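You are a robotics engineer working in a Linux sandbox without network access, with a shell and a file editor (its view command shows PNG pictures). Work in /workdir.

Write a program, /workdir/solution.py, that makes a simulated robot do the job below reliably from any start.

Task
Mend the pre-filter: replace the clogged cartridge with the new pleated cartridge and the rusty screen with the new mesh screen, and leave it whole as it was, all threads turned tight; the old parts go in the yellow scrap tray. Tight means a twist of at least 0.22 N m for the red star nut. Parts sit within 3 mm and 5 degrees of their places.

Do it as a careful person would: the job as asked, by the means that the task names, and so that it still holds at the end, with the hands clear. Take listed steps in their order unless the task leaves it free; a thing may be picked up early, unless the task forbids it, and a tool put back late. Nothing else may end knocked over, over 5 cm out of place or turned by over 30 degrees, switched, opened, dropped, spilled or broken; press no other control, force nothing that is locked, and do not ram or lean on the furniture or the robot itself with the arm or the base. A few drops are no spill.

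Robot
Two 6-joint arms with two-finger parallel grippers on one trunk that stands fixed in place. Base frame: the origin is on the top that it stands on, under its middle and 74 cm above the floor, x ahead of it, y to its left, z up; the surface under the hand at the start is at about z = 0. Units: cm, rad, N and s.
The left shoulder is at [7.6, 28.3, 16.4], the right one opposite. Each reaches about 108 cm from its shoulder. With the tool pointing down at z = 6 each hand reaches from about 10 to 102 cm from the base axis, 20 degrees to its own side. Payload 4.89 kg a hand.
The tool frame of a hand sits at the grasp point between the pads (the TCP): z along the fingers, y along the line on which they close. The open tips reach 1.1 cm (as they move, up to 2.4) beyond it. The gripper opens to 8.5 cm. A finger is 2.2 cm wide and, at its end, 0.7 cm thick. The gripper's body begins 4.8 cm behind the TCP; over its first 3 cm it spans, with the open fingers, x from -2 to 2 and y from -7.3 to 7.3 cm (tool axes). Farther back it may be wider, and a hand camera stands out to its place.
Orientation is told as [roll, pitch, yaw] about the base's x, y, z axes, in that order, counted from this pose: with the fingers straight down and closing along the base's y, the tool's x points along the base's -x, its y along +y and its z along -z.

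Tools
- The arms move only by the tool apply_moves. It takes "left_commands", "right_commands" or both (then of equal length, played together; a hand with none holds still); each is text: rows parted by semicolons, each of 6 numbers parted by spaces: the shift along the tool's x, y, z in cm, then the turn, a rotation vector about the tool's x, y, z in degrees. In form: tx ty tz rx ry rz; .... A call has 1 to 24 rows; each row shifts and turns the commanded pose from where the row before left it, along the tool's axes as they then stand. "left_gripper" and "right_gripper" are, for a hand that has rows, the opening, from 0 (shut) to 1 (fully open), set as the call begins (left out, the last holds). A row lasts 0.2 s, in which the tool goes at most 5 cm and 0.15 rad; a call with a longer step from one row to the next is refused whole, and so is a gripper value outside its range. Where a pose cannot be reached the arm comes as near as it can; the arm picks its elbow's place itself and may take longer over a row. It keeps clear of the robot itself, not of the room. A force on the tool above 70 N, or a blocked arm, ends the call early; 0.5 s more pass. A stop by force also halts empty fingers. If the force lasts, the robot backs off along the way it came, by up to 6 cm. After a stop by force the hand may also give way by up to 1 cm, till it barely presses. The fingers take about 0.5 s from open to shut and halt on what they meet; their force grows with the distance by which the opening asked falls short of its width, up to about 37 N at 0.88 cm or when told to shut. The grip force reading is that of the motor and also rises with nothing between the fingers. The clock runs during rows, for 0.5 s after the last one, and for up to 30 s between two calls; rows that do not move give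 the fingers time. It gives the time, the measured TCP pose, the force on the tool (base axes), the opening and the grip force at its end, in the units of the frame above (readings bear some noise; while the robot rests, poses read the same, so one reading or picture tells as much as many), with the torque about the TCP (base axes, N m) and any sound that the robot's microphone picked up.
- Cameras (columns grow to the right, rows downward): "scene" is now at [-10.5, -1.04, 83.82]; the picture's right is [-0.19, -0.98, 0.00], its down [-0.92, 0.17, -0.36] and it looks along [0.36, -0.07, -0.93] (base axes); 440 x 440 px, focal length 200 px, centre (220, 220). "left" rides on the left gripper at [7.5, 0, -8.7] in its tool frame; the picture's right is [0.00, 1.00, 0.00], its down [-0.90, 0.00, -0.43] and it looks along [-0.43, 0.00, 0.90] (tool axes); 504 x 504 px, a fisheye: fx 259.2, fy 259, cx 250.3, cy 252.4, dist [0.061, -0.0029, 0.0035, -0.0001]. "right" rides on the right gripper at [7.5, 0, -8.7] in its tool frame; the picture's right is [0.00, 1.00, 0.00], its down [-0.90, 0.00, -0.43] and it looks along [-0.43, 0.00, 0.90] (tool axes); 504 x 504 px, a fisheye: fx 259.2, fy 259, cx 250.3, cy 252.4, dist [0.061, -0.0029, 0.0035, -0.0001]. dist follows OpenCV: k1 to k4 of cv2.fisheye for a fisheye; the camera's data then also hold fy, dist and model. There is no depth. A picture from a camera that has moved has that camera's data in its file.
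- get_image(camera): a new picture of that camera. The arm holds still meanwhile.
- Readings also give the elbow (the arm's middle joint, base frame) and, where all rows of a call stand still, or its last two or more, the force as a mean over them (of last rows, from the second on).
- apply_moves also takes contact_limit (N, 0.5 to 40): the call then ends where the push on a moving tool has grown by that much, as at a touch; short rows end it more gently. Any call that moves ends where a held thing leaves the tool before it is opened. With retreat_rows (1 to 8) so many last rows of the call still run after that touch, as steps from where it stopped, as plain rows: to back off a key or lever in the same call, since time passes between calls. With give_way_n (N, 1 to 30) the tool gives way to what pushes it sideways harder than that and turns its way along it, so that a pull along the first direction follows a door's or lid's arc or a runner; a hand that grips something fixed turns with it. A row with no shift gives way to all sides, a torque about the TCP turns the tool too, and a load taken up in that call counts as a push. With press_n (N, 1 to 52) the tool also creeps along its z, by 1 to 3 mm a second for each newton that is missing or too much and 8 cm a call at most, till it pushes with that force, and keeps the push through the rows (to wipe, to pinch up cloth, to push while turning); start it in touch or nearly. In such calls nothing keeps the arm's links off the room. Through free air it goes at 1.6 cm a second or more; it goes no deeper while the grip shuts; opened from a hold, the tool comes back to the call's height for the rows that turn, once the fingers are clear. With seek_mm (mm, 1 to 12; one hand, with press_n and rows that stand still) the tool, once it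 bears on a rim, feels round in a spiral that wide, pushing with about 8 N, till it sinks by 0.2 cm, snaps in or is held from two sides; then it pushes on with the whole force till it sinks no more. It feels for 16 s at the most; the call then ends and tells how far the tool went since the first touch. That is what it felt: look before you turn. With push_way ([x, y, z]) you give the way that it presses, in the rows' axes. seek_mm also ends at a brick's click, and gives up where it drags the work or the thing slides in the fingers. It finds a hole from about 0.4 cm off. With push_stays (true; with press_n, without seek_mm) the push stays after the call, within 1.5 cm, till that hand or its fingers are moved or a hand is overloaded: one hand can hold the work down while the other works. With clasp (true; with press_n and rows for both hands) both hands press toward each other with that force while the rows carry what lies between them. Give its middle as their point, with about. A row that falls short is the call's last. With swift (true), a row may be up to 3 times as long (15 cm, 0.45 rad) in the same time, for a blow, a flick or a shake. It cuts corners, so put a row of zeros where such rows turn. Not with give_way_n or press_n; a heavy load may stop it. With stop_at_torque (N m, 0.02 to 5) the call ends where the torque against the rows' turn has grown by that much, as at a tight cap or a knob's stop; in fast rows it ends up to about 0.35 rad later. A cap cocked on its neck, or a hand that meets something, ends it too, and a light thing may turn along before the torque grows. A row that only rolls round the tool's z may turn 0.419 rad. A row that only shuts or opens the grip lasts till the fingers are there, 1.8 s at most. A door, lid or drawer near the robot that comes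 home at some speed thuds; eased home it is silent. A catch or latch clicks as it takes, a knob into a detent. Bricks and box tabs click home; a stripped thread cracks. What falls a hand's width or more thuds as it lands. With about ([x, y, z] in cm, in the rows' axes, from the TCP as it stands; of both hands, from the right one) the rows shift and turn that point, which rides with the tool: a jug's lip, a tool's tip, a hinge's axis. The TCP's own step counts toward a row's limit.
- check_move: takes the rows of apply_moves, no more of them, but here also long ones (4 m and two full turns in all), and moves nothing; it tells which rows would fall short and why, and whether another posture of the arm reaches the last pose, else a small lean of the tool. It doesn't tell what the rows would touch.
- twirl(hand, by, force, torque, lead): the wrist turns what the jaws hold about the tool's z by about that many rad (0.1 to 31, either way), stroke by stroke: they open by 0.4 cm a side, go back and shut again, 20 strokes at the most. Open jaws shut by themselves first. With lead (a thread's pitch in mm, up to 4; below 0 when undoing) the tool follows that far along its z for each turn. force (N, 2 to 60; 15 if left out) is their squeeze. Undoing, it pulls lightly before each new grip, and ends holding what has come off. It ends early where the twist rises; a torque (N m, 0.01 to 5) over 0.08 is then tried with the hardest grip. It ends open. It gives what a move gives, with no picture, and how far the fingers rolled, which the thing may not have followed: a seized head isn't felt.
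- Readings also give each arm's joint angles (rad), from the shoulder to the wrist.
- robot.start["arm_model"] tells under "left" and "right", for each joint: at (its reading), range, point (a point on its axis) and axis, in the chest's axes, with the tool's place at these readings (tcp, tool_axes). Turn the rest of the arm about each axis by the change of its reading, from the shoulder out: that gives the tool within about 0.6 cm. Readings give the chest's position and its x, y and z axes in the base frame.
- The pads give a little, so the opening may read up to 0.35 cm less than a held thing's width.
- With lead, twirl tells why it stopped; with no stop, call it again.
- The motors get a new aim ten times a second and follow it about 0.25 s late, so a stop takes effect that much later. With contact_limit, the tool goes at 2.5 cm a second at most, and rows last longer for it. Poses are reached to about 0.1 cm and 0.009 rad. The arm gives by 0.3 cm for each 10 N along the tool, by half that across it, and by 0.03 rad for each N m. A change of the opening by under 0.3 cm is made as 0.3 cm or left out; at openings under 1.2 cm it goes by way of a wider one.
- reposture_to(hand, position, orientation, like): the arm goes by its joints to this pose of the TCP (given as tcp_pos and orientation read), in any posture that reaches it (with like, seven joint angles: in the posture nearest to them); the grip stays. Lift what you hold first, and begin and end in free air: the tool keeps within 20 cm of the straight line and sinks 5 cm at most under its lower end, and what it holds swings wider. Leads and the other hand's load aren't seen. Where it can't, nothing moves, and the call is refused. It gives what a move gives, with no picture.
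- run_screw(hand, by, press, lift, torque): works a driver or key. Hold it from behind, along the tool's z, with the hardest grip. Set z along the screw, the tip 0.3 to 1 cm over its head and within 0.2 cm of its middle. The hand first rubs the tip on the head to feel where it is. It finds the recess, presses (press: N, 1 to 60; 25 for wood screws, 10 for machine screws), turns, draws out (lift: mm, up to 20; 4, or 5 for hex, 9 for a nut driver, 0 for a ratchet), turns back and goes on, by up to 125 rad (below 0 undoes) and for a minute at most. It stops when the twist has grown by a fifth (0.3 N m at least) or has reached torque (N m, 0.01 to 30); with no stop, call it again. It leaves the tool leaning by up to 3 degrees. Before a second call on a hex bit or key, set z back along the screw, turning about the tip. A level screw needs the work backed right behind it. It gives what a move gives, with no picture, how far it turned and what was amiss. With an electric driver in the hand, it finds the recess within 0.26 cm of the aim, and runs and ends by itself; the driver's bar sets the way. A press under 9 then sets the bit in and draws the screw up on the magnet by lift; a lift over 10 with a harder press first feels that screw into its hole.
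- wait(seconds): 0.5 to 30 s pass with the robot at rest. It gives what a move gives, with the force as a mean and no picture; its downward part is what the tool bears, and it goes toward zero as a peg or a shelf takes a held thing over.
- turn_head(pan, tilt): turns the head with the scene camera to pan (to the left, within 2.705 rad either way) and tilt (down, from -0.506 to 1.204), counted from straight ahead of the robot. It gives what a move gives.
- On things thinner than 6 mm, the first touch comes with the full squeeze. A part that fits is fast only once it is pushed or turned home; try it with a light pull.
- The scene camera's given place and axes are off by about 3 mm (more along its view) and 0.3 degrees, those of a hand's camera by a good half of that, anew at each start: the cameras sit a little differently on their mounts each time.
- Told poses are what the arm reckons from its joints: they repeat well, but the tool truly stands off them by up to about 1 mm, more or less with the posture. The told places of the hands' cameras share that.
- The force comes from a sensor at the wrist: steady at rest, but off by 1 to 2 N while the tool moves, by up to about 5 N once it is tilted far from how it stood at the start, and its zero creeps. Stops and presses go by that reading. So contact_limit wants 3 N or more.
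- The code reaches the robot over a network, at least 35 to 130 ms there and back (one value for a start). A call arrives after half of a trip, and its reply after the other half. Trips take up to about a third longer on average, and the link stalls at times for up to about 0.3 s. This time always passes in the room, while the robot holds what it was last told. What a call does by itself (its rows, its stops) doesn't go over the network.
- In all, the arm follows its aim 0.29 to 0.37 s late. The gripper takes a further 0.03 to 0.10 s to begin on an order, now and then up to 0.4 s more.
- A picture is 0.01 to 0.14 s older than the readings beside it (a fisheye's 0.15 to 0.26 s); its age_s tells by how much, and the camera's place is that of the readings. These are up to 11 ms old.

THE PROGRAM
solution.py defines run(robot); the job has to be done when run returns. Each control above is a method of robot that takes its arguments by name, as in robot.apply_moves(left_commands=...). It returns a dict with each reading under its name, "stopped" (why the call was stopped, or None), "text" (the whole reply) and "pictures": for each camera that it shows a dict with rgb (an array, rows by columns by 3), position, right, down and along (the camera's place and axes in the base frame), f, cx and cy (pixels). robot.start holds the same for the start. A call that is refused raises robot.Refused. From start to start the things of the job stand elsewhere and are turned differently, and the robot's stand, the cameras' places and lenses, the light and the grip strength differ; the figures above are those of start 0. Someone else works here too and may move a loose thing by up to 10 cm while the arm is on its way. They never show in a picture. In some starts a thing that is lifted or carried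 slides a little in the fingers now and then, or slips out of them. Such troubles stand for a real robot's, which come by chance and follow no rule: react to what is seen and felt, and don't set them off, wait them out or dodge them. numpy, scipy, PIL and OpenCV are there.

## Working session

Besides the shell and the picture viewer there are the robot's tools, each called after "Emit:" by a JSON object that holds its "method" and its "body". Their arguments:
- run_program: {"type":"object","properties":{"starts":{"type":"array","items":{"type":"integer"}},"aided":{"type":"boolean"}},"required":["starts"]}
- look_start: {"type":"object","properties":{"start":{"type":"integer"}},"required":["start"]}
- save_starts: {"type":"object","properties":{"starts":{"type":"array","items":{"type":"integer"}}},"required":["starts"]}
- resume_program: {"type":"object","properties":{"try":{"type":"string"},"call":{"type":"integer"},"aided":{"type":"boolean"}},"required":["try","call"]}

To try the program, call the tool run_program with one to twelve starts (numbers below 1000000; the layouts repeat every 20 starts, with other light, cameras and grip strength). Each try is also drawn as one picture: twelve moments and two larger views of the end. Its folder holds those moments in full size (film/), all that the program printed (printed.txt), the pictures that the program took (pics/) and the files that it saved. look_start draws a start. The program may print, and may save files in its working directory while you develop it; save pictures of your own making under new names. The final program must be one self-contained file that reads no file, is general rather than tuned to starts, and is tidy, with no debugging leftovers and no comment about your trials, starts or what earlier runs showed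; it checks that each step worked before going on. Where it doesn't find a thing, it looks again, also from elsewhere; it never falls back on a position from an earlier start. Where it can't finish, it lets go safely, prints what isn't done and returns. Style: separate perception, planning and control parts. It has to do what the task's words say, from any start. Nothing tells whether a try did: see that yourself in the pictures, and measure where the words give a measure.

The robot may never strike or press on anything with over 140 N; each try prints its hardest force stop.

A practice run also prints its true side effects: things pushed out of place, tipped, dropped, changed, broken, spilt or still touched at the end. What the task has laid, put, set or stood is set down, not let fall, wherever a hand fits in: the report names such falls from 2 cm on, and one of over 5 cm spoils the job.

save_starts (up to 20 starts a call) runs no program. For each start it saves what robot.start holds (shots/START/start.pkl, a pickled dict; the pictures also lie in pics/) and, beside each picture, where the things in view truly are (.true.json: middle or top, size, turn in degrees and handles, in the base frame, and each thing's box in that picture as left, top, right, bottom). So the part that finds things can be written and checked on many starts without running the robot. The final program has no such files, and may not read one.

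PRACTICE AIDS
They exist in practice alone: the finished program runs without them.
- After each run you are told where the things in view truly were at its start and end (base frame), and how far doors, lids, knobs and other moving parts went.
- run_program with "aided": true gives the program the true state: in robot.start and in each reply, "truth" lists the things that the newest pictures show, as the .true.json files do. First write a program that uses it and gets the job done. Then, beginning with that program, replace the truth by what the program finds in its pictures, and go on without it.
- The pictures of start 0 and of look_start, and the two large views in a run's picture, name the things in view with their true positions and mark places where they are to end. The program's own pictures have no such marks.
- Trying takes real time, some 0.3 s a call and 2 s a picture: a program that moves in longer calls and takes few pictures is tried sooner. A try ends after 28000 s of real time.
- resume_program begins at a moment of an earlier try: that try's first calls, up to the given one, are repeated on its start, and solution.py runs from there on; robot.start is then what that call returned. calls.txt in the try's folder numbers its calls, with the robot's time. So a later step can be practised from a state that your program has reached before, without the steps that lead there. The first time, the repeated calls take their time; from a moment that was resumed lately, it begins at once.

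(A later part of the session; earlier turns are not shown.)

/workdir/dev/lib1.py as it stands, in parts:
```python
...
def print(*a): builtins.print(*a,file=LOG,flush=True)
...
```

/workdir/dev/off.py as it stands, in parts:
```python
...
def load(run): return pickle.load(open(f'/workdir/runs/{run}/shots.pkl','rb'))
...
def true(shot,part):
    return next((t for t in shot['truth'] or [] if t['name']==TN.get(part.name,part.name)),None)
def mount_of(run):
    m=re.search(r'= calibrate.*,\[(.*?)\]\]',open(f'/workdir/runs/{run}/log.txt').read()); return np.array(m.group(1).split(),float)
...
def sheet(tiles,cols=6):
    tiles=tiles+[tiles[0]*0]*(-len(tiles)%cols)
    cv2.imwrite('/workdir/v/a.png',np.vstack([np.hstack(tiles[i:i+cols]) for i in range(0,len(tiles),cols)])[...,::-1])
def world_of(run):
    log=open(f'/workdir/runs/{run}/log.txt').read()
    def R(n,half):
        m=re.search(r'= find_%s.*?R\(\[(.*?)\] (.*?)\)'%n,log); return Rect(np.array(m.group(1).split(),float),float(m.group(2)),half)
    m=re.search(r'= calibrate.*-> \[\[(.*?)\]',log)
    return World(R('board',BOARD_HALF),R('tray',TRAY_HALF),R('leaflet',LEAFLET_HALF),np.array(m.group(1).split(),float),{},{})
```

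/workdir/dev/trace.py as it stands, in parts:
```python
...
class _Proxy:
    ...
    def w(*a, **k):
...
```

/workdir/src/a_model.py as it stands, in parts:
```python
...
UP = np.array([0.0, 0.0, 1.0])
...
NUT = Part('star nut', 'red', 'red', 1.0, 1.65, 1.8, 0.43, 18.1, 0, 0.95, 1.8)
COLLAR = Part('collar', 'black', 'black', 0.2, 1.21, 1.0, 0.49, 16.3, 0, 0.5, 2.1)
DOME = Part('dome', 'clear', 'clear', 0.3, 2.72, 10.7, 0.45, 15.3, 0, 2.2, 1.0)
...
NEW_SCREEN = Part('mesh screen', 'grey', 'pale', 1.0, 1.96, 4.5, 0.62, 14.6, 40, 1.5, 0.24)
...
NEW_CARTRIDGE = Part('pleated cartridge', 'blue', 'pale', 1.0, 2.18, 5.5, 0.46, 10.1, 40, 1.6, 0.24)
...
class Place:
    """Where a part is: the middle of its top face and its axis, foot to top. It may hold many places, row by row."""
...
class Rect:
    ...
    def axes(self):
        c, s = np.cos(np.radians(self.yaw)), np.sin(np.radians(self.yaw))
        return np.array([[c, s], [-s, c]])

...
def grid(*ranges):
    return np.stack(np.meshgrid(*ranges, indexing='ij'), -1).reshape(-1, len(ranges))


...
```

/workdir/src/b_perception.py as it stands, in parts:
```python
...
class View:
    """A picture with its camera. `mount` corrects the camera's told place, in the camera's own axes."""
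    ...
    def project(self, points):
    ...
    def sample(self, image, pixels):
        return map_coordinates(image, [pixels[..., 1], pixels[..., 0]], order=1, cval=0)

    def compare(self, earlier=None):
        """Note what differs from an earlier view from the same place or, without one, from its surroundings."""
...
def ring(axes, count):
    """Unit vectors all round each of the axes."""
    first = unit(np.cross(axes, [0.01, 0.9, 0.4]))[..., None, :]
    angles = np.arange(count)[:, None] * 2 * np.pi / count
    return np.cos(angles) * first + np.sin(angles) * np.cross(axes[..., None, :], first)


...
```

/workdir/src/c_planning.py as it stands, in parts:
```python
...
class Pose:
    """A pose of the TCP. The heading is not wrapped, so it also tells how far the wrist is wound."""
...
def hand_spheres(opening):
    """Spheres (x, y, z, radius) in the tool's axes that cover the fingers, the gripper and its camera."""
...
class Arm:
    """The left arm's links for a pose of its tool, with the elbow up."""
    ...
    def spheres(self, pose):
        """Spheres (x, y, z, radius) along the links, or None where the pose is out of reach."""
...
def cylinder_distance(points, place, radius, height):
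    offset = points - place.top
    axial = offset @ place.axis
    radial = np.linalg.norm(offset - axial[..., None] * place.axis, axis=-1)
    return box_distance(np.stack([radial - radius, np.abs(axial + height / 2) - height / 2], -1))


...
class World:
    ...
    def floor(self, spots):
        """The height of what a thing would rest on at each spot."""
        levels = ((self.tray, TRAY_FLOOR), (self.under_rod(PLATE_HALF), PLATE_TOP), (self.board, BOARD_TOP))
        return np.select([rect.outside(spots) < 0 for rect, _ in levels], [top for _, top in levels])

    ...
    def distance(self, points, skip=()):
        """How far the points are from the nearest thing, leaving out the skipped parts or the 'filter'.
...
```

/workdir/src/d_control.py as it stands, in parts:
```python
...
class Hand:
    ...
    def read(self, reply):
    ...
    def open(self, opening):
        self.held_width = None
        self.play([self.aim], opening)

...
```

Emit:
{"method": "run_program", "body": {"starts": [85,86,87,88,89,90], "aided": true}}

```text
start 85: the program ran to its end; ended at 678 s after 382 calls; force stops 0; side effects: prefilter old cartridge was dropped, not set down; picture: runs/018_start85/film.png
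truly, at the start (base frame, cm): pleated cartridge middle [9.2, 6.3, 3.4], turned -179.0 degrees; mesh screen middle [12.9, 15.2, 2.9], turned 91.0 degrees; clear sight dome middle [17.0, -4.5, 9.9], turned -90.0 degrees; black sealing collar middle [17.0, -4.5, 15.8], turned -90.0 degrees; red star nut middle [17.0, -4.5, 17.2], turned -90.0 degrees; clogged cartridge middle [17.0, -4.5, 7.4], turned -90.0 degrees; rusty screen middle [17.0, -4.5, 12.4], turned -90.0 degrees; scrap tray top [17.0, -24.0, 1.0], turned -90.0 degrees; pre-filter leaflet middle [45.4, 0.7, 13.3], turned -91.0 degrees
truly, at the end (base frame, cm): mesh screen middle [16.9, -4.5, 12.4], turned 91.0 degrees; clear sight dome middle [17.0, -4.6, 9.9], turned -95.0 degrees; black sealing collar middle [17.0, -4.5, 15.8], turned -89.0 degrees; red star nut middle [17.0, -4.5, 17.2], turned -106.0 degrees; clogged cartridge middle [21.1, -27.6, 4.2], turned -173.0 degrees; rusty screen middle [13.8, -24.7, 3.2], turned -81.0 degrees; scrap tray top [17.0, -24.3, 1.0], turned -91.0 degrees; brass pre-filter head middle [17.0, -4.5, 9.2], turned -90.0 degrees; blue service board middle [17.0, -4.5, 0.3], turned -90.0 degrees; yellow scrap tray middle [17.0, -24.3, 2.1], turned -91.0 degrees; pre-filter leaflet middle [45.4, 0.7, 13.3], turned -91.0 degrees
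| dome@91 rod15.2 | dome@110 rod15.2 | clog@172 (22,-28)84/57 e1.7 !take_h@192
t 678 real 987 shots 34

start 86: the program ran to its end; ended at 587 s after 367 calls; force stops 0; side effects: prefilter old screen was dropped, not set down; picture: runs/018_start86/film.png
truly, at the start (base frame, cm): pleated cartridge middle [9.9, 19.4, 3.4], turned -105.0 degrees; mesh screen middle [28.0, 21.6, 2.7], turned 124.0 degrees; clear sight dome middle [17.0, 0.5, 9.9], turned -90.0 degrees; black sealing collar middle [17.0, 0.5, 15.8], turned -90.0 degrees; red star nut middle [17.0, 0.5, 17.2], turned -90.0 degrees; clogged cartridge middle [17.0, 0.5, 7.4], turned -90.0 degrees; rusty screen middle [17.0, 0.5, 12.4], turned -90.0 degrees; scrap tray top [17.0, -19.0, 1.0], turned -90.0 degrees; pre-filter leaflet middle [49.2, 6.8, 13.3], turned -97.0 degrees
truly, at the end (base frame, cm): pleated cartridge middle [9.9, 19.4, 3.3], turned -105.0 degrees; mesh screen middle [28.0, 21.6, 2.7], turned 124.0 degrees; clear sight dome middle [31.9, -1.9, 5.4], turned -89.0 degrees; black sealing collar middle [32.0, -19.0, 0.5], turned -87.0 degrees; red star nut middle [31.0, -10.9, 0.9], turned -20.0 degrees; clogged cartridge middle [16.9, 0.6, 7.4], turned -93.0 degrees; rusty screen middle [16.9, 0.6, 12.4], turned -86.0 degrees; scrap tray top [15.1, -18.1, 1.0], turned -101.0 degrees; brass pre-filter head middle [17.0, 0.6, 9.2], turned -88.0 degrees; blue service board middle [17.0, 0.5, 0.3], turned -90.0 degrees; yellow scrap tray middle [15.1, -18.1, 2.1], turned -101.0 degrees; pre-filter leaflet middle [49.2, 6.8, 13.3], turned -97.0 degrees
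Stopped: the clogged cartridge could not be gripped. Not done: scrap the clogged cartridge; fit the pleated cartridge; fit the mesh screen; fit the dome; fit the collar; screw on the star nut.
(27,23)47/15 e1.7 | star@79 (21,-8)0/180 e0.0 R | rust@166 (25,-13)47/0 e18.9 !take_h@192 (8,-23)70/0 e27.6 !take_h@217 | clog@228 rod14.6 !take_h@248 rod14.6 !take_h@269 rod14.6 !take_h@293 rod14.6 !take_h@317 rod14.6 !take_h@341 rod14.6 !take_h@365
t 587 real 675 shots 44

start 87: the program ran to its end; ended at 762 s after 459 calls; force stops 0; side effects: none; picture: runs/018_start87/film.png
truly, at the start (base frame, cm): pleated cartridge middle [28.3, 22.7, 3.1], turned -97.0 degrees; mesh screen middle [16.5, 24.3, 2.9], turned -86.0 degrees; clear sight dome middle [17.0, 5.5, 9.9], turned -90.0 degrees; black sealing collar middle [17.0, 5.5, 15.8], turned -90.0 degrees; red star nut middle [17.0, 5.5, 17.2], turned -90.0 degrees; clogged cartridge middle [17.0, 5.5, 7.4], turned -90.0 degrees; rusty screen middle [17.0, 5.5, 12.4], turned -90.0 degrees; scrap tray top [17.0, -14.0, 1.0], turned -90.0 degrees; pre-filter leaflet middle [48.7, 7.9, 13.3], turned -95.0 degrees
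truly, at the end (base frame, cm): mesh screen middle [17.0, 5.4, 12.4], turned -88.0 degrees; clear sight dome middle [17.1, 5.4, 9.9], turned -96.0 degrees; black sealing collar middle [17.1, 5.4, 15.8], turned -44.0 degrees; red star nut middle [17.1, 5.5, 17.2], turned -80.0 degrees; clogged cartridge middle [20.5, -12.6, 3.8], turned -90.0 degrees; rusty screen middle [14.6, -14.7, 3.3], turned -90.0 degrees; scrap tray top [17.0, -14.0, 1.0], turned -90.0 degrees; brass pre-filter head middle [17.1, 5.5, 9.2], turned -91.0 degrees; blue service board middle [17.0, 5.5, 0.3], turned -90.0 degrees; yellow scrap tray middle [17.0, -14.0, 2.1], turned -90.0 degrees; pre-filter leaflet middle [48.7, 7.9, 13.3], turned -95.0 degrees
| coll@69 (28,-8)0/18 e0.3 | coll@95 (33,-22)0/0 e0.2 | coll@122 (41,-17)0/0 e0.1 | coll@149 (33,-10)0/180 e0.0 | dome@188 rod15.2 R
t 762 real 1058 shots 60

start 88: the program ran to its end; ended at 830 s after 498 calls; force stops 0; side effects: none; picture: runs/018_start88/film.png
truly, at the start (base frame, cm): pleated cartridge middle [15.6, 17.7, 3.4], turned 38.0 degrees; mesh screen middle [28.0, 20.2, 2.7], turned -44.0 degrees; clear sight dome middle [17.0, 0.5, 9.9], turned -90.0 degrees; red star nut middle [17.0, 0.5, 17.2], turned -90.0 degrees; clogged cartridge middle [17.0, 0.5, 7.4], turned -90.0 degrees; rusty screen middle [17.0, 0.5, 12.4], turned -90.0 degrees; scrap tray top [17.0, -19.0, 1.0], turned -90.0 degrees; pre-filter leaflet middle [49.7, 3.3, 13.3], turned -99.0 degrees
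truly, at the end (base frame, cm): pleated cartridge middle [30.9, 8.1, 2.2], turned 179.0 degrees; mesh screen middle [28.1, 20.2, 2.6], turned -42.0 degrees; clear sight dome middle [32.2, -2.0, 5.4], turned 6.0 degrees; black sealing collar middle [31.1, -18.0, 0.5], turned -99.0 degrees; red star nut middle [30.9, -10.9, 0.9], turned 53.0 degrees; clogged cartridge middle [19.8, -19.8, 3.7], turned -110.0 degrees; rusty screen middle [14.0, -17.9, 3.2], turned -95.0 degrees; scrap tray top [17.0, -19.0, 1.0], turned -90.0 degrees; pre-filter leaflet middle [49.8, 3.3, 13.3], turned -99.0 degrees; brass pre-filter head middle [17.0, 0.5, 9.1], turned -90.0 degrees; blue service board middle [17.0, 0.5, 0.3], turned -90.0 degrees; yellow scrap tray middle [17.0, -19.0, 2.1], turned -90.0 degrees
Stopped: the pleated cartridge could not be gripped. Not done: fit the pleated cartridge; fit the mesh screen; fit the dome; fit the collar; screw on the star nut.
| star@58 (31,-17)84/90 e0.3 R (31,-0)90/90 e0.4 R | dome@155 (32,-0)87/90 e0.6 R (32,1)87/90 e0.3 R feel R (33,1)82/90 e0.2 R feel | plea@328 (24,47)88/90 e0.2 R (31,8)89/90 e0.7 !take_h@381 (31,8)89/90 e0.7 !take_h@404 (31,8)89/90 e0.7 !take_h@427 (31,8)88/90 e0.7 !take_h@450 (31,8)89/90 e0.9 !take_h@473 (31,8)89/90 e0.8 !take_h@496
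t 830 real 950 shots 73

start 89: the program ran to its end; ended at 793 s after 494 calls; force stops 0; side effects: prefilter old cartridge was dropped, not set down; picture: runs/018_start89/film.png
truly, at the start (base frame, cm): pleated cartridge middle [9.8, 10.8, 3.4], turned 172.0 degrees; mesh screen middle [16.6, 22.5, 2.9], turned 18.0 degrees; clear sight dome middle [17.0, 0.5, 9.9], turned -90.0 degrees; black sealing collar middle [17.0, 0.5, 15.8], turned -90.0 degrees; red star nut middle [17.0, 0.5, 17.2], turned -90.0 degrees; clogged cartridge middle [17.0, 0.5, 7.4], turned -90.0 degrees; rusty screen middle [17.0, 0.5, 12.4], turned -90.0 degrees; scrap tray top [17.0, -19.0, 1.0], turned -90.0 degrees; pre-filter leaflet middle [48.6, 7.7, 13.3], turned -88.0 degrees
truly, at the end (base frame, cm): pleated cartridge middle [17.0, 0.5, 7.3], turned 132.0 degrees; mesh screen middle [17.0, 0.4, 12.3], turned 20.0 degrees; clear sight dome middle [24.5, -15.0, 3.3], turned 72.0 degrees; black sealing collar middle [32.2, -18.1, 0.5], turned -87.0 degrees; red star nut middle [32.2, -10.1, 0.9], turned -178.0 degrees; clogged cartridge middle [27.3, -28.0, 3.7], turned -110.0 degrees; rusty screen middle [21.0, -26.5, 3.3], turned -126.0 degrees; scrap tray top [23.7, -25.6, 1.0], turned -113.0 degrees; yellow scrap tray middle [23.7, -25.6, 2.1], turned -113.0 degrees; brass pre-filter head middle [17.0, 0.5, 9.1], turned -90.0 degrees; blue service board middle [17.0, 0.5, 0.3], turned -90.0 degrees
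Stopped: the dome could not be gripped. Not done: fit the dome; fit the collar; screw on the star nut.
| coll@70 (23,-6)0/0 e0.5 R | rust@148 (15,-19)0/0 e0.3 | clog@188 rod10.0 | clog@214 (19,-16)0/0 e0.3 | clog@242 (20,-20)0/0 e0.4 !aim_an@316 (11,24)0/0 e0.4 | dome@369 (21,-21)22/91 e6.6 !take_h@388 (11,-19)88/91 e14.3 !take_h@412 (14,-21)87/91 e12.3 !take_h@435 (16,-22)72/91 e11.1 !come_o@450 (16,-22)72/91 e11.0 !come_o@469 (16,-22)77/91 e11.0 !take_h@492
t 794 real 961 shots 89

start 90: the program ran to its end; ended at 818 s after 481 calls; force stops 0; side effects: none; picture: runs/018_start90/film.png
truly, at the start (base frame, cm): pleated cartridge middle [8.6, 14.0, 3.4], turned -68.0 degrees; mesh screen middle [21.6, 17.5, 2.9], turned 90.0 degrees; clear sight dome middle [17.0, 0.5, 9.9], turned -90.0 degrees; black sealing collar middle [17.0, 0.5, 15.8], turned -90.0 degrees; red star nut middle [17.0, 0.5, 17.2], turned -90.0 degrees; clogged cartridge middle [17.0, 0.5, 7.4], turned -90.0 degrees; rusty screen middle [17.0, 0.5, 12.4], turned -90.0 degrees; scrap tray top [17.0, -19.0, 1.0], turned -90.0 degrees; pre-filter leaflet middle [49.5, 6.1, 13.3], turned -86.0 degrees
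truly, at the end (base frame, cm): mesh screen middle [17.2, 0.5, 12.4], turned 90.0 degrees; clear sight dome middle [17.2, 0.5, 9.9], turned -93.0 degrees; black sealing collar middle [17.1, 0.5, 15.8], turned 177.0 degrees; red star nut middle [17.1, 0.5, 17.2], turned -95.0 degrees; clogged cartridge middle [19.9, -17.8, 3.8], turned -91.0 degrees; rusty screen middle [13.8, -19.7, 3.3], turned -90.0 degrees; scrap tray top [17.0, -19.0, 1.0], turned -90.0 degrees; brass pre-filter head middle [17.1, 0.5, 9.2], turned -90.0 degrees; blue service board middle [17.1, 0.5, 0.3], turned -90.0 degrees; yellow scrap tray middle [17.0, -19.0, 2.1], turned -90.0 degrees; pre-filter leaflet middle [49.5, 6.1, 13.3], turned -86.0 degrees
| star@59 (32,-11)0/0 e0.1 | star@85 (33,-11)0/0 e0.1 | star@110 (32,-11)0/0 e0.1 | coll@154 (41,-25)0/0 e0.3 | coll@180 (42,-24)0/180 e0.3 | coll@207 (31,-16)0/0 e0.2
t 818 real 1163 shots 69
```

```bash
cd /workdir && cat > dev/lg.sh <<'EOF'
#!/bin/bash
# lg.sh run fromcall tocall [width]
awk -v a=$2 -v b=$3 '/^   #/{n=substr($1,2)+0} n>=a&&n<=b' /workdir/runs/$1/log.txt | grep -v "look_from\| shot \|gripper: 1.0\|^> travel\|^> come_over\|^< come_over_rod\|^> take \|^> carry_to\|^< carry_to\|^> aim_anew" | sed 's/ STOP in row \([0-9]*\) (left hand): the/ STOP\1/; s/ by as much as was asked.*{/ {/; s/ by as much as was asked.*//; s/appl//; s/contact_limit/lim/; s/Tz[-0-9.]* //' | cut -c1-${4:-140}
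EOF
chmod +x dev/lg.sh; dev/lg.sh 018_start86 0 22; echo ...; dev/lg.sh 018_start86 160 222
```

```text
> clear_the_view
> survey
   #3 t10  p[27.98,20.02,35.97] F[-0.5,0.2,0.2] w8.52  
   #5 t12  p[31.99,1.98,36.0] F[-0.3,0.0,0.0] w8.52  
   #7 t15  p[28.98,-16.01,36.0] F[0.0,0.4,-0.1] w8.52  
  = find_board [V-1,V0] -> [R([17.15  0.7 ] 0.0),0.6214774] 
  = find_tray [V-1,V0] -> [R([ 16.85 -18.65] 1.2),0.7839947] 
  = find_leaflet [V-1,V0] -> [R([47.67  7.28] -7.7),0.5834262] 
  = find_nut_on_rod V0 [17.15  0.7 ] -> P([16.86  0.7  18.06] [0. 0. 1.]) 
  = find_standing V0 pleated cartridge -> P([ 9.75 19.33  6.04] [0. 0. 1.]) TRUE [9.9, 19.4, 3.4] top6.2 tilt0
  = find_standing_anywhere [V0,V1,V2] pleated cartridge -> P([ 9.75 19.33  6.04] [0. 0. 1.]) TRUE [9.9, 19.4, 3.4] top6.2 tilt0
  = find_standing V0 mesh screen -> None TRUE [28.0, 21.6, 2.7] top4.9 tilt15
  = find_standing V1 mesh screen -> None TRUE [28.0, 21.6, 2.7] top4.9 tilt15
  = find_standing V2 mesh screen -> None TRUE [28.0, 21.6, 2.7] top4.9 tilt15
  = find_standing_anywhere [V0,V1,V2] mesh screen -> None TRUE [28.0, 21.6, 2.7] top4.9 tilt15
> search mesh screen [17.15  0.7 ]
  = find_stray [V3,V4,V5] mesh screen -> None TRUE [28.0, 21.6, 2.7] top4.9 tilt15
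  = find_standing V3 mesh screen -> None TRUE [28.0, 21.6, 2.7] top4.9 tilt15
  = find_standing V4 mesh screen -> None TRUE [28.0, 21.6, 2.7] top4.9 tilt15
  = find_standing V5 mesh screen -> None TRUE [28.0, 21.6, 2.7] top4.9 tilt15
  = find_standing_anywhere [V3,V4,V5] mesh screen -> None TRUE [28.0, 21.6, 2.7] top4.9 tilt15
...
   #160 t287 {lim: 6.0} p[17.11,0.46,13.37] F[-0.2,-1.3,0.3] w6.55  
   #161 t289 {gripper: 0.0} p[17.12,0.46,13.39] F[0.4,-0.9,0.2] w3.91  
> draw_off
   #162 t293 {lim: 15.0} p[17.09,0.43,23.01] F[0.1,-1.5,0.1] w3.91  
> scrap rusty screen
   #165 t295  p[17.08,0.46,25.09] F[0.4,-1.2,-0.8] w3.91  
@@ drop rusty screen [17.08  0.46 25.09]
   #166 t296 {gripper: 0.77} p[15.37,-10.0,25.1] F[0.5,-0.6,0.3] w6.53  
!! travel dropped on purpose
> recover rusty screen
   #167 t297 {gripper: 0.77} p[15.37,-9.99,25.1] F[0.6,-0.9,0.5] w6.53  
   #168 t301 wait{seconds: 3.0} p[15.37,-9.99,25.1] F[0.4,-0.7,0.5] w6.53  
> locate rusty screen [15.19 -9.92 21.81]
> search rusty screen [15.19 -9.92 21.81]
  = find_stray [V24,V25,V26] rusty screen -> None TRUE [17.0, 0.6, 12.4] top14.7 tilt0
  = find_standing V24 rusty screen -> None TRUE [17.0, 0.6, 12.4] top14.7 tilt0
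  = find_standing V25 rusty screen -> None TRUE [17.0, 0.6, 12.4] top14.7 tilt0
  = find_standing V26 rusty screen -> None TRUE [17.0, 0.6, 12.4] top14.7 tilt0
  = find_standing_anywhere [V24,V25,V26] rusty screen -> None TRUE [17.0, 0.6, 12.4] top14.7 tilt0
  = find_stray [V27,V28] rusty screen -> P([ 23.56 -14.06   4.22] [-0.67 -0.29  0.68]) TRUE [17.0, 0.6, 12.4] top14.7 tilt0
< search P([ 26.58 -12.76   1.15] [ 0.67  0.29 -0.68])
> pick_up rusty screen
   #186 t332 {gripper: 0.77} p[23.66,-12.6,12.6] F[-0.3,1.5,0.5] w6.53  
   #187 t333 {gripper: 0.77} p[23.66,-12.59,12.6] F[-0.4,1.9,0.5] w6.53  
< come_over G(Q([ 24.39 -13.45   4.16] h-143 [14.4 10.1  1.3]) o6.5)
   #188 t334  p[23.68,-12.56,8.62] F[0.3,1.2,0.3] w6.53  
> take_hold rusty screen G(Q([ 24.39 -13.45   4.16] h-143 [14.4 10.1  1.3]) o6.5) 5.00
   #189 t337 {lim: 5.0} p[24.31,-13.49,4.24] F[-0.9,1.6,0.6] w6.53  
   #190 t338 {gripper: 0.0} p[24.3,-13.49,4.26] F[-0.9,1.6,-0.1] w0.00  
   #191 t340 {gripper: 0.77} p[24.3,-13.49,4.26] F[-1.1,1.6,0.0] w6.53  
   #192 t341  p[23.67,-12.58,10.13] F[0.1,1.0,-0.2] w6.53  
!! take_hold the rusty screen could not be gripped
> look_again rusty screen
> look_at_tray
  = find_tray [V29,V30] [ 16.85 -18.65] -> [R([ 14.43 -20.  ] -6.3),0.9675075] 
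> locate rusty screen [ 23.56 -14.06   4.22]
> search rusty screen [ 23.56 -14.06   4.22]
  = find_stray [V31,V32,V33] rusty screen -> P([  5.47 -22.93   2.68] [-0.93  0.12  0.35]) TRUE [17.0, 0.6, 12.3] top14.6 tilt0
< search P([  5.47 -22.93   2.68] [-0.93  0.12  0.35])
> pick_up rusty screen
   #209 check : row 6, 7, 8, 9, 10, 11, 12, 13, 14 (row 6: the arm would meet the other arm; short
   #212 t368 {gripper: 0.77} p[6.56,-24.14,12.62] F[-0.1,1.1,0.1] w6.53  
< come_over G(Q([  6.74 -23.41   4.02] h-11 [  9.3 -14.4  -1.2]) o6.5)
   #213 t370  p[6.57,-24.2,8.62] F[0.1,1.4,0.0] w6.53  
> take_hold rusty screen G(Q([  6.74 -23.41   4.02] h-11 [  9.3 -14.4  -1.2]) o6.5) 5.00
   #214 t372 {lim: 5.0} p[6.73,-23.53,4.29] F[-0.3,1.1,0.6] w6.53  
   #215 t374 {gripper: 0.0} p[6.7,-23.52,4.32] F[0.4,2.4,3.0] w0.29  
   #216 t376 {gripper: 0.77} p[6.69,-23.5,4.31] F[0.2,0.8,0.2] w6.53  
   #217 t378  p[6.61,-24.22,10.15] F[0.3,1.2,0.3] w6.53  
!! take_hold the rusty screen could not be gripped
> transfer clogged cartridge _
> grip_on_rod clogged cartridge
   #220 t382 {gripper: 0.82} p[16.98,0.48,21.06] F[0.3,-1.9,0.5] w7.03  
< come_over G(Q([17.09  0.48  8.68] h-20 [ 0. 40.  0.]) o7.0)
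   #221 t384  p[17.0,0.53,12.8] F[0.5,-1.1,0.6] w7.03  
   #222 t385  p[17.1,0.41,12.79] F[0.8,-1.4,-0.1] w7.03  
```

```bash
cd /workdir && dev/lg.sh 018_start88 340 405
```

```text
   #340 check : row 11, 12, 13 (row 11: the arm would meet the robot's body; short by 1.2 cm and 0
   #341 check : row 12, 13 (row 12: the arm would meet the robot's body; short by 5.2 cm and 0.0 r
   #342 check : row 12, 13 (row 12: the arm would meet the robot's body; short by 3.9 cm and 0.0 r
   #343 check : row 13 (row 13: the arm would meet the robot's body; short by 7.3 cm and 0.0 rad; 
   #344 check : row 13 (row 13: the arm would meet the robot's body; short by 0.8 cm and 0.0 rad; 
   #345 check : row 12, 13 (row 12: the arm would meet the robot's body; short by 6.4 cm and 0.0 r
   #346 check : row 12, 13 (row 12: the arm would meet the robot's body; short by 2.5 cm and 0.0 r
   #347 check : row 12, 13 (row 12: the arm would meet the robot's body; short by 6.4 cm and 0.0 r
   #348 check : row 12, 13 (row 12: the arm would meet the robot's body; short by 2.6 cm and 0.0 r
   #349 check : row 14 (row 14: the arm would meet the robot's body; short by 4.8 cm and 0.0 rad; 
   #350 check : row 14 (row 14: the arm would meet the robot's body; short by 0.9 cm and 0.0 rad; 
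   #353 t600 {gripper: 0.82} p[26.76,47.78,11.61] F[-1.5,-1.0,-0.2] w7.03  
< come_over G(Q([25.01 48.32  3.23] h-111 [-20.   -2.1   0.4]) o7.0)
   #354 t602  p[26.69,47.78,7.5] F[-0.2,-0.4,-0.2] w7.03  
> take_hold pleated cartridge G(Q([25.01 48.32  3.23] h-111 [-20.   -2.1   0.4]) o7.0) 5.00
   #355 t604 {lim: 5.0} p[25.33,48.35,3.26] F[-0.8,-0.6,-0.7] w7.03  
   #356 t606 {gripper: 0.0} p[25.32,48.34,3.27] F[-0.6,-0.2,-0.1] w4.40  
   #357 t608  p[25.93,48.09,5.17] F[-1.5,-0.8,-1.5] w4.40  
> put_aside
   #360 t613  p[29.03,23.05,25.07] F[0.9,0.2,-0.8] w4.40  
   #361 t618  p[31.03,6.78,9.12] F[0.0,-0.6,-0.2] w4.37  
< come_over G(Q([31.    6.77  3.51] h90 [-0.   0.2  0. ]) o7.0)
> set_down G(Q([31.    6.77  3.51] h90 [-0.   0.2  0. ]) o7.0)
   #362 t622 {lim: 4.0} p[31.06,6.76,3.54] F[0.0,0.3,-1.0] w4.37 STOP16 force on the tool changed
> let_go
   #363 t623 {gripper: 0.75} p[31.07,6.75,3.54] F[-0.2,0.5,-0.8] w6.44  
   #364 t624  p[31.0,6.79,8.66] F[0.2,-0.1,-1.0] w6.41  
> search pleated cartridge [31.   10.75  2.18]
  = find_stray [V45,V46,V47] pleated cartridge -> P([30.79 10.57  2.86] [0.01 1.   0.02]) TRUE [30.9, 8.1, 2.2] top2.2 tilt90
< search P([30.74  5.07  2.75] [-0.01 -1.   -0.02])
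> pick_up pleated cartridge
   #374 check : row 10 (row 10: the arm would meet the robot's body; short by 0.5 cm and 0.0 rad; 
   #377 t646 {gripper: 0.82} p[31.57,9.16,11.55] F[2.4,-0.3,-1.9] w7.00  
< come_over G(Q([30.8   9.16  2.97] h90 [ 9.2 53.7  4.7]) o7.0)
   #378 t648  p[31.52,9.13,7.43] F[2.3,-0.6,-2.3] w7.00  
> take_hold pleated cartridge G(Q([30.8   9.16  2.97] h90 [ 9.2 53.7  4.7]) o7.0) 5.00
   #379 t650 {lim: 5.0} p[30.95,9.24,3.67] F[2.6,-0.5,-2.1] w7.03 STOP9 force on the tool changed
   #380 t651 {gripper: 0.82} p[30.95,9.24,3.68] F[3.0,-0.6,-1.8] w7.03  
   #381 t653  p[31.63,9.17,9.65] F[1.7,-0.7,-2.9] w7.03  
!! take_hold the pleated cartridge could not be gripped
> look_again pleated cartridge
> look_at_tray
  = find_tray [V48,V49] [ 16.85 -18.8 ] -> [R([ 17.  -18.8] 0.0),0.96918476] 
> locate pleated cartridge [30.79 10.57  2.86]
> search pleated cartridge [30.79 10.57  2.86]
  = find_stray [V50,V51,V52] pleated cartridge -> P([30.83 10.58  2.82] [0.01 1.   0.01]) TRUE [30.9, 8.1, 2.2] top2.2 tilt90
< search P([30.76  5.08  2.76] [-0.01 -1.   -0.01])
> pick_up pleated cartridge
   #397 check : row 10 (row 10: the arm would meet the robot's body; short by 0.8 cm and 0.0 rad; 
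   #400 t682 {gripper: 0.82} p[31.53,9.09,11.47] F[2.4,-0.3,-1.8] w7.00  
< come_over G(Q([30.84  9.17  2.94] h89 [ 9.2 54.2  4.7]) o7.0)
   #401 t683  p[31.54,9.07,7.37] F[2.3,-0.9,-2.2] w7.00  
> take_hold pleated cartridge G(Q([30.84  9.17  2.94] h89 [ 9.2 54.2  4.7]) o7.0) 5.00
   #402 t686 {lim: 5.0} p[31.0,9.12,3.73] F[2.6,-0.9,-1.4] w7.03 STOP9 force on the tool changed
   #403 t686 {gripper: 0.82} p[31.0,9.13,3.74] F[2.5,-0.5,-1.9] w7.03  
   #404 t688  p[31.67,9.18,9.72] F[2.7,-0.7,-1.7] w7.03  
!! take_hold the pleated cartridge could not be gripped
> look_again pleated cartridge
> look_at_tray
```

```bash
cd /workdir && cat > /tmp/c.py <<'EOF'
exec(open('/workdir/dev/off.py').read())
run='018_start88'; w=world_of(run); S=load(run); start=pickle.load(open('/workdir/shots/8/start.pkl','rb'))
w.loose={NEW_SCREEN:Place(np.array([28.4,20.2,4.9]),UP),DOME:Place(np.array([32.2,-2,10.7]),UP)}
cart=Place(np.array([30.9,5.35,2.18]),np.array([0,-1.,0]))
pose=Pose(np.array([30.93,9.22,3.5]),90,np.radians([9.2,53.7,4.7]))
T=hand_spheres(7.0); P=pose.position+T[:,:3]@pose.axes().T
print(pose.axes().T, w.leaflet)
for nm,d in (('world',w.distance(P)),('floor',P[:,2]-w.floor(P)),('cart',cylinder_distance(P,cart,2.18,5.5))):
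    d=d-T[:,3]; k=np.argsort(d)[:3]; print(nm,[(T[i].round(1).tolist(),P[i].round(1).tolist(),round(d[i],2)) for i in k])
L=Arm(start).spheres(pose); d=np.minimum(w.distance(L[:,:3]),L[:,2])-L[:,3]; print(L[d.argmin()],d.min())
EOF
python /tmp/c.py; grep -n "^   #379\|^   #402" runs/018_start88/log.txt | cut -c1-400; ls runs/018_start88/film
```

```text
[[ 0.14 -0.59  0.8 ]
 [-0.98 -0.    0.17]
 [-0.1  -0.81 -0.58]] Rect(centre=array([47.65,  3.5 ]), yaw=-8.8, half=(7.65, 21.0))
world [([0.0, 0.0, -10.0, 3.9], [31.9, 17.3, 9.3], np.float64(1.23)), ([0.0, 0.0, -13.0, 3.9], [32.3, 19.7, 11.1], np.float64(2.55)), ([0.0, 2.5, -6.2, 1.9], [29.1, 14.2, 7.5], np.float64(2.94))]
floor [([-0.8, -3.8, 1.3, 0.4], [34.5, 8.7, 1.5], np.float64(1.11)), ([-0.6, -4.0, 0.3, 0.6], [34.7, 9.3, 2.2], np.float64(1.55)), ([0.0, -3.8, 1.3, 0.4], [34.6, 8.2, 2.1], np.float64(1.71))]
cart [([-0.6, -4.0, 0.3, 0.6], [34.7, 9.3, 2.2], np.float64(0.98)), ([-0.8, -3.8, 1.3, 0.4], [34.5, 8.7, 1.5], np.float64(1.07)), ([0.0, -3.8, 1.3, 0.4], [34.6, 8.2, 2.1], np.float64(1.12))]
[32.37 20.68 11.75  5.  ] 2.1510223473047496
643:   #379 t650 appl{contact_limit: 5.0} p[30.95,9.24,3.67] F[2.6,-0.5,-2.1] Tz-0.29 w7.03 STOP in row 9 (left hand): the force on the tool changed by as much as was asked; the commanded p 
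682:   #402 t686 appl{contact_limit: 5.0} p[31.0,9.12,3.73] F[2.6,-0.9,-1.4] Tz-0.29 w7.03 STOP in row 9 (left hand): the force on the tool changed by as much as was asked; the commanded p 
00_0s.png
01_40s.png
02_69s.png
03_107s.png
04_133s.png
05_198s.png
06_251s.png
07_354s.png
08_439s.png
09_613s.png
10_718s.png
11_830s.png
```

```bash
cd /workdir && dev/lg.sh 018_start89 360 395 | grep -v "^   #" ; grep -n "find_tray" runs/018_start89/log.txt | cut -c1-120; grep -n "find_stray.*dome" runs/018_start89/log.txt | head -2 | cut -c1-60
```

```text
  = find_standing V58 dome -> P([31.91 -1.01 10.8 ] [0. 0. 1.]) TRUE [32.0, -1.0, 5.4] top10.8 tilt0
< aim_anew G(Q([31.91 -1.01  9.6 ] h-20 [0. 0. 0.]) o7.6)
  = find_standing V59 dome -> P([31.9  -1.   10.82] [0. 0. 1.]) TRUE [32.0, -1.0, 5.4] top10.8 tilt0
< aim_anew G(Q([31.9  -1.    9.62] h-20 [0. 0. 0.]) o7.6)
> take_hold dome G(Q([31.9  -1.    9.62] h-20 [0. 0. 0.]) o7.6) 5.00
> fit dome
> line_up
!! travel it slipped out of the fingers
> recover dome
> locate dome [31.76 -1.12 11.58]
> search dome [31.76 -1.12 11.58]
  = find_stray [V61,V62,V63] dome -> P([ 19.36 -19.74   9.93] [-0.35  0.15  0.92]) TRUE [24.5, -15.0, 3.3] top3.2 tilt91
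< search P([ 19.36 -19.74   9.93] [-0.35  0.15  0.92])
> pick_up dome
< come_over G(Q([ 19.78 -19.92   8.82] h-22 [  0.  -22.3   0. ]) o7.6)
> take_hold dome G(Q([ 19.78 -19.92   8.82] h-22 [  0.  -22.3   0. ]) o7.6) 5.00
!! take_hold the dome could not be gripped
> look_again dome
> look_at_tray
  = find_tray [V64,V65] [ 15.65 -22.25] -> [R([ 15.65 -22.25] -21.0),0.9082448] 
> locate dome [ 23.18 -21.39   0.04]
> search dome [ 23.18 -21.39   0.04]
10:  = find_tray [V-1,V0] -> [R([ 17.35 -19.35] -0.9),0.8216419] 
304:  = find_tray [V24] [ 17.35 -19.35] -> [R([ 16.98 -19.13] -1.6),0.5714286] 
422:  = find_tray [V32] [ 17.35 -19.35] -> [R([  9.34 -20.26] 69.8),0.60714287] 
476:  = find_tray [V39] [ 17.35 -19.35] -> [R([ 15.63 -22.49] -22.2),0.75] 
486:  = find_tray [V40,V41] [ 17.35 -19.35] -> [R([ 15.65 -22.3 ] -21.2),0.91043967] 
582:  = find_tray [V49,V50] [ 15.65 -22.3 ] -> [R([ 15.65 -22.25] -19.6),0.91071427] 
716:  = find_tray [V64,V65] [ 15.65 -22.25] -> [R([ 15.65 -22.25] -21.0),0.9082448] 
756:  = find_tray [V69,V70] [ 15.65 -22.25] -> [R([ 18.55 -23.25] -21.2),0.91378987] 
795:  = find_tray [V74,V75] [ 18.55 -23.25] -> [R([ 21.2  -24.48] -23.5),0.90726185] 
825:  = find_tray [V79,V80] [ 21.2  -24.48] -> [R([ 21.15 -24.33] -22.5),0.90273553] 
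859:  = find_tray [V84,V85] [ 21.15 -24.33] -> [R([ 21.1  -24.48] -23.0),0.9044929] 
691:  = find_stray [V61,V62,V63] dome -> P([ 19.36 -19.74   
730:  = find_stray [V66,V67,V68] dome -> P([ 12.84 -14.4    
```

```bash
cd /workdir && cat > /tmp/c.py <<'EOF'
exec(open('/workdir/dev/off.py').read())
def crop(v,p,r,size=300):
    c=v.project(np.array(p,float)); im=cv2.getRectSubPix(v.picture['rgb'],(2*r,2*r),tuple(map(float,c))); 
    f=cv2.getRectSubPix((v.fresh*255).astype(np.uint8),(2*r,2*r),tuple(map(float,c))) if v.fresh is not None else None
    return [cv2.resize(im,(size,size),interpolation=cv2.INTER_CUBIC)]+([cv2.resize(np.dstack([f]*3),(size,size))] if f is not None else [])
T=[]
S=load('018_start89'); m=mount_of('018_start89')
for i,k in ((61,0),(62,1),(63,2)): T+=crop(View(S[i]['pic'],m).compare(View(S[k]['pic'],m)),[21,-18,3],80)
S=load('018_start86')
for i in (0,1,2): T+=crop(View(S[i]['pic']),[28,21.6,3],30)
S=load('018_start88')
for i in (0,1,2): T+=crop(View(S[i]['pic']),[28,20.2,3],30)
sheet(T,6)
EOF
python /tmp/c.py
```

```text
(no output)
```

View /workdir/v/a.png

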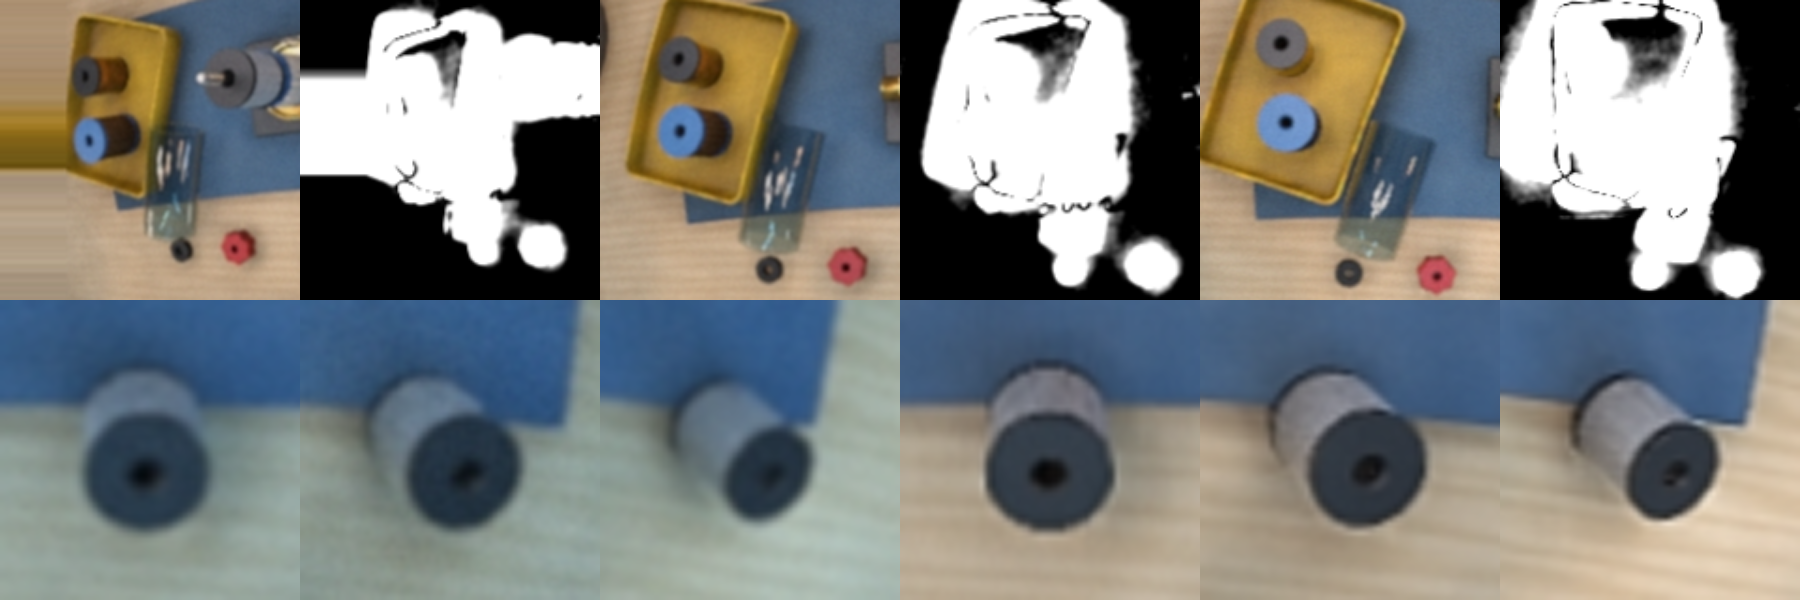

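```bash
cd /workdir && cat > dev/col2.py <<'EOF'
exec(open('/workdir/dev/off.py').read())
from collections import defaultdict
seen=set(); R=defaultdict(list); W={}
for f in sorted(glob.glob('/workdir/runs/*/shots.pkl'),reverse=True):
    run=f.split('/')[-2]; st=run.split('start')[1]
    if st in seen: continue
    S=load(run)
    if len(S)<10 or not S[0].get('truth') or 'pic' not in S[0]: continue
    seen.add(st)
    def wood(v):
        P=grid(np.arange(0,70,2.),np.arange(-50,51,2.),[0]); px=v.project(P)
        ok=(np.linalg.norm(px-252,axis=1)<200)&(px[:,1]<285)
        L=np.stack([v.sample(v.log[...,c],px[ok]) for c in range(3)],1)
        warm=L[:,0]-L[:,2]; L=L[(warm>np.percentile(warm,35))&(L[:,1]>np.percentile(L[:,1],35))]
        return np.median(L,0)
    ws=np.array([wood(View(s['pic'])) for s in S[:3] if s['cam']=='left']); w=np.median(ws,0); W[st]=(w,np.ptp(ws[:,0]-ws[:,2]),np.ptp(ws[:,1]))
    for s in S:
        if s['cam']!='left': continue
        v=View(s['pic'])
        for p in (NUT,COLLAR,NEW_SCREEN,NEW_CARTRIDGE):
            t=true(s,p)
            if not t or 16<t['tilt']<170 or t['centre'][2]>4: continue
            top=np.array(t['centre'])+UP*p.height/2; px=v.project(top+(0.4*p.bore+0.55*p.radius)*ring(UP,9))
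            if px[:,1].max()>285 or np.linalg.norm(px-252,axis=1).max()>200: continue
            if np.linalg.norm(top-v.eye)<14: continue
            c=np.median(np.stack([v.sample(v.log[...,k],px) for k in range(3)],1),0); R[p.name].append((c,w,int(st)))
f=lambda c:np.stack([c[...,0]-c[...,1],c[...,2]-c[...,0],c[...,1]],-1)
A=f(np.array([w for w,_,_ in W.values()])); print(len(W),'wood r-g,b-r,g: pct',np.percentile(A,[0,10,50,90,100],axis=0).T.round(2).tolist()); print('spread between stations',np.max([x[1] for x in W.values()]),np.max([x[2] for x in W.values()]), '86:',f(W['86'][0]))
w0=np.median([w for w,_,_ in W.values()],0); print('w0',w0)
for n,L in R.items():
    c=np.array([x[0] for x in L]); w=np.array([x[1] for x in L])
    print(n,len(L)); print('  raw ',np.percentile(f(c),[1,10,50,90,99],axis=0).T.round(2).tolist()); print('  norm',np.percentile(f(c-w+w0),[1,10,50,90,99],axis=0).T.round(2).tolist())
EOF
python dev/col2.py
```

```text
31 wood r-g,b-r,g: pct [[-0.08, 0.06, 0.1, 0.14, 0.15], [-0.35, -0.34, -0.27, -0.19, 0.01], [4.97, 5.01, 5.14, 5.26, 5.31]]
spread between stations 0.13660336 0.24939632 86: [-0.08  0.01  5.19]
w0 [5.24 5.14 4.96]
mesh screen 336
  raw  [[-0.27, -0.12, -0.02, 0.03, 0.07], [-0.1, -0.03, 0.09, 0.25, 0.47], [3.97, 4.12, 4.31, 4.6, 4.74]]
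  norm [[-0.15, -0.11, -0.02, 0.03, 0.05], [-0.06, -0.03, 0.07, 0.19, 0.27], [4.02, 4.13, 4.31, 4.56, 4.65]]
star nut 613
  raw  [[0.25, 0.68, 0.79, 0.86, 0.9], [-0.87, -0.8, -0.7, -0.6, -0.3], [4.0, 4.17, 4.4, 4.56, 4.64]]
  norm [[0.24, 0.7, 0.8, 0.86, 0.9], [-0.85, -0.81, -0.72, -0.61, -0.3], [4.04, 4.18, 4.37, 4.5, 4.64]]
collar 463
  raw  [[-0.18, -0.08, -0.02, 0.05, 0.1], [-0.19, -0.07, 0.05, 0.16, 0.31], [3.8, 3.97, 4.17, 4.3, 4.51]]
  norm [[-0.1, -0.06, -0.01, 0.04, 0.1], [-0.19, -0.09, 0.03, 0.13, 0.19], [3.82, 3.95, 4.13, 4.29, 4.51]]
pleated cartridge 199
  raw  [[-0.6, -0.58, -0.45, -0.27, -0.23], [0.51, 0.56, 0.84, 1.02, 1.1], [4.68, 4.75, 4.88, 5.05, 5.12]]
  norm [[-0.6, -0.58, -0.45, -0.28, -0.25], [0.54, 0.58, 0.82, 1.01, 1.11], [4.65, 4.74, 4.85, 5.0, 5.06]]
```

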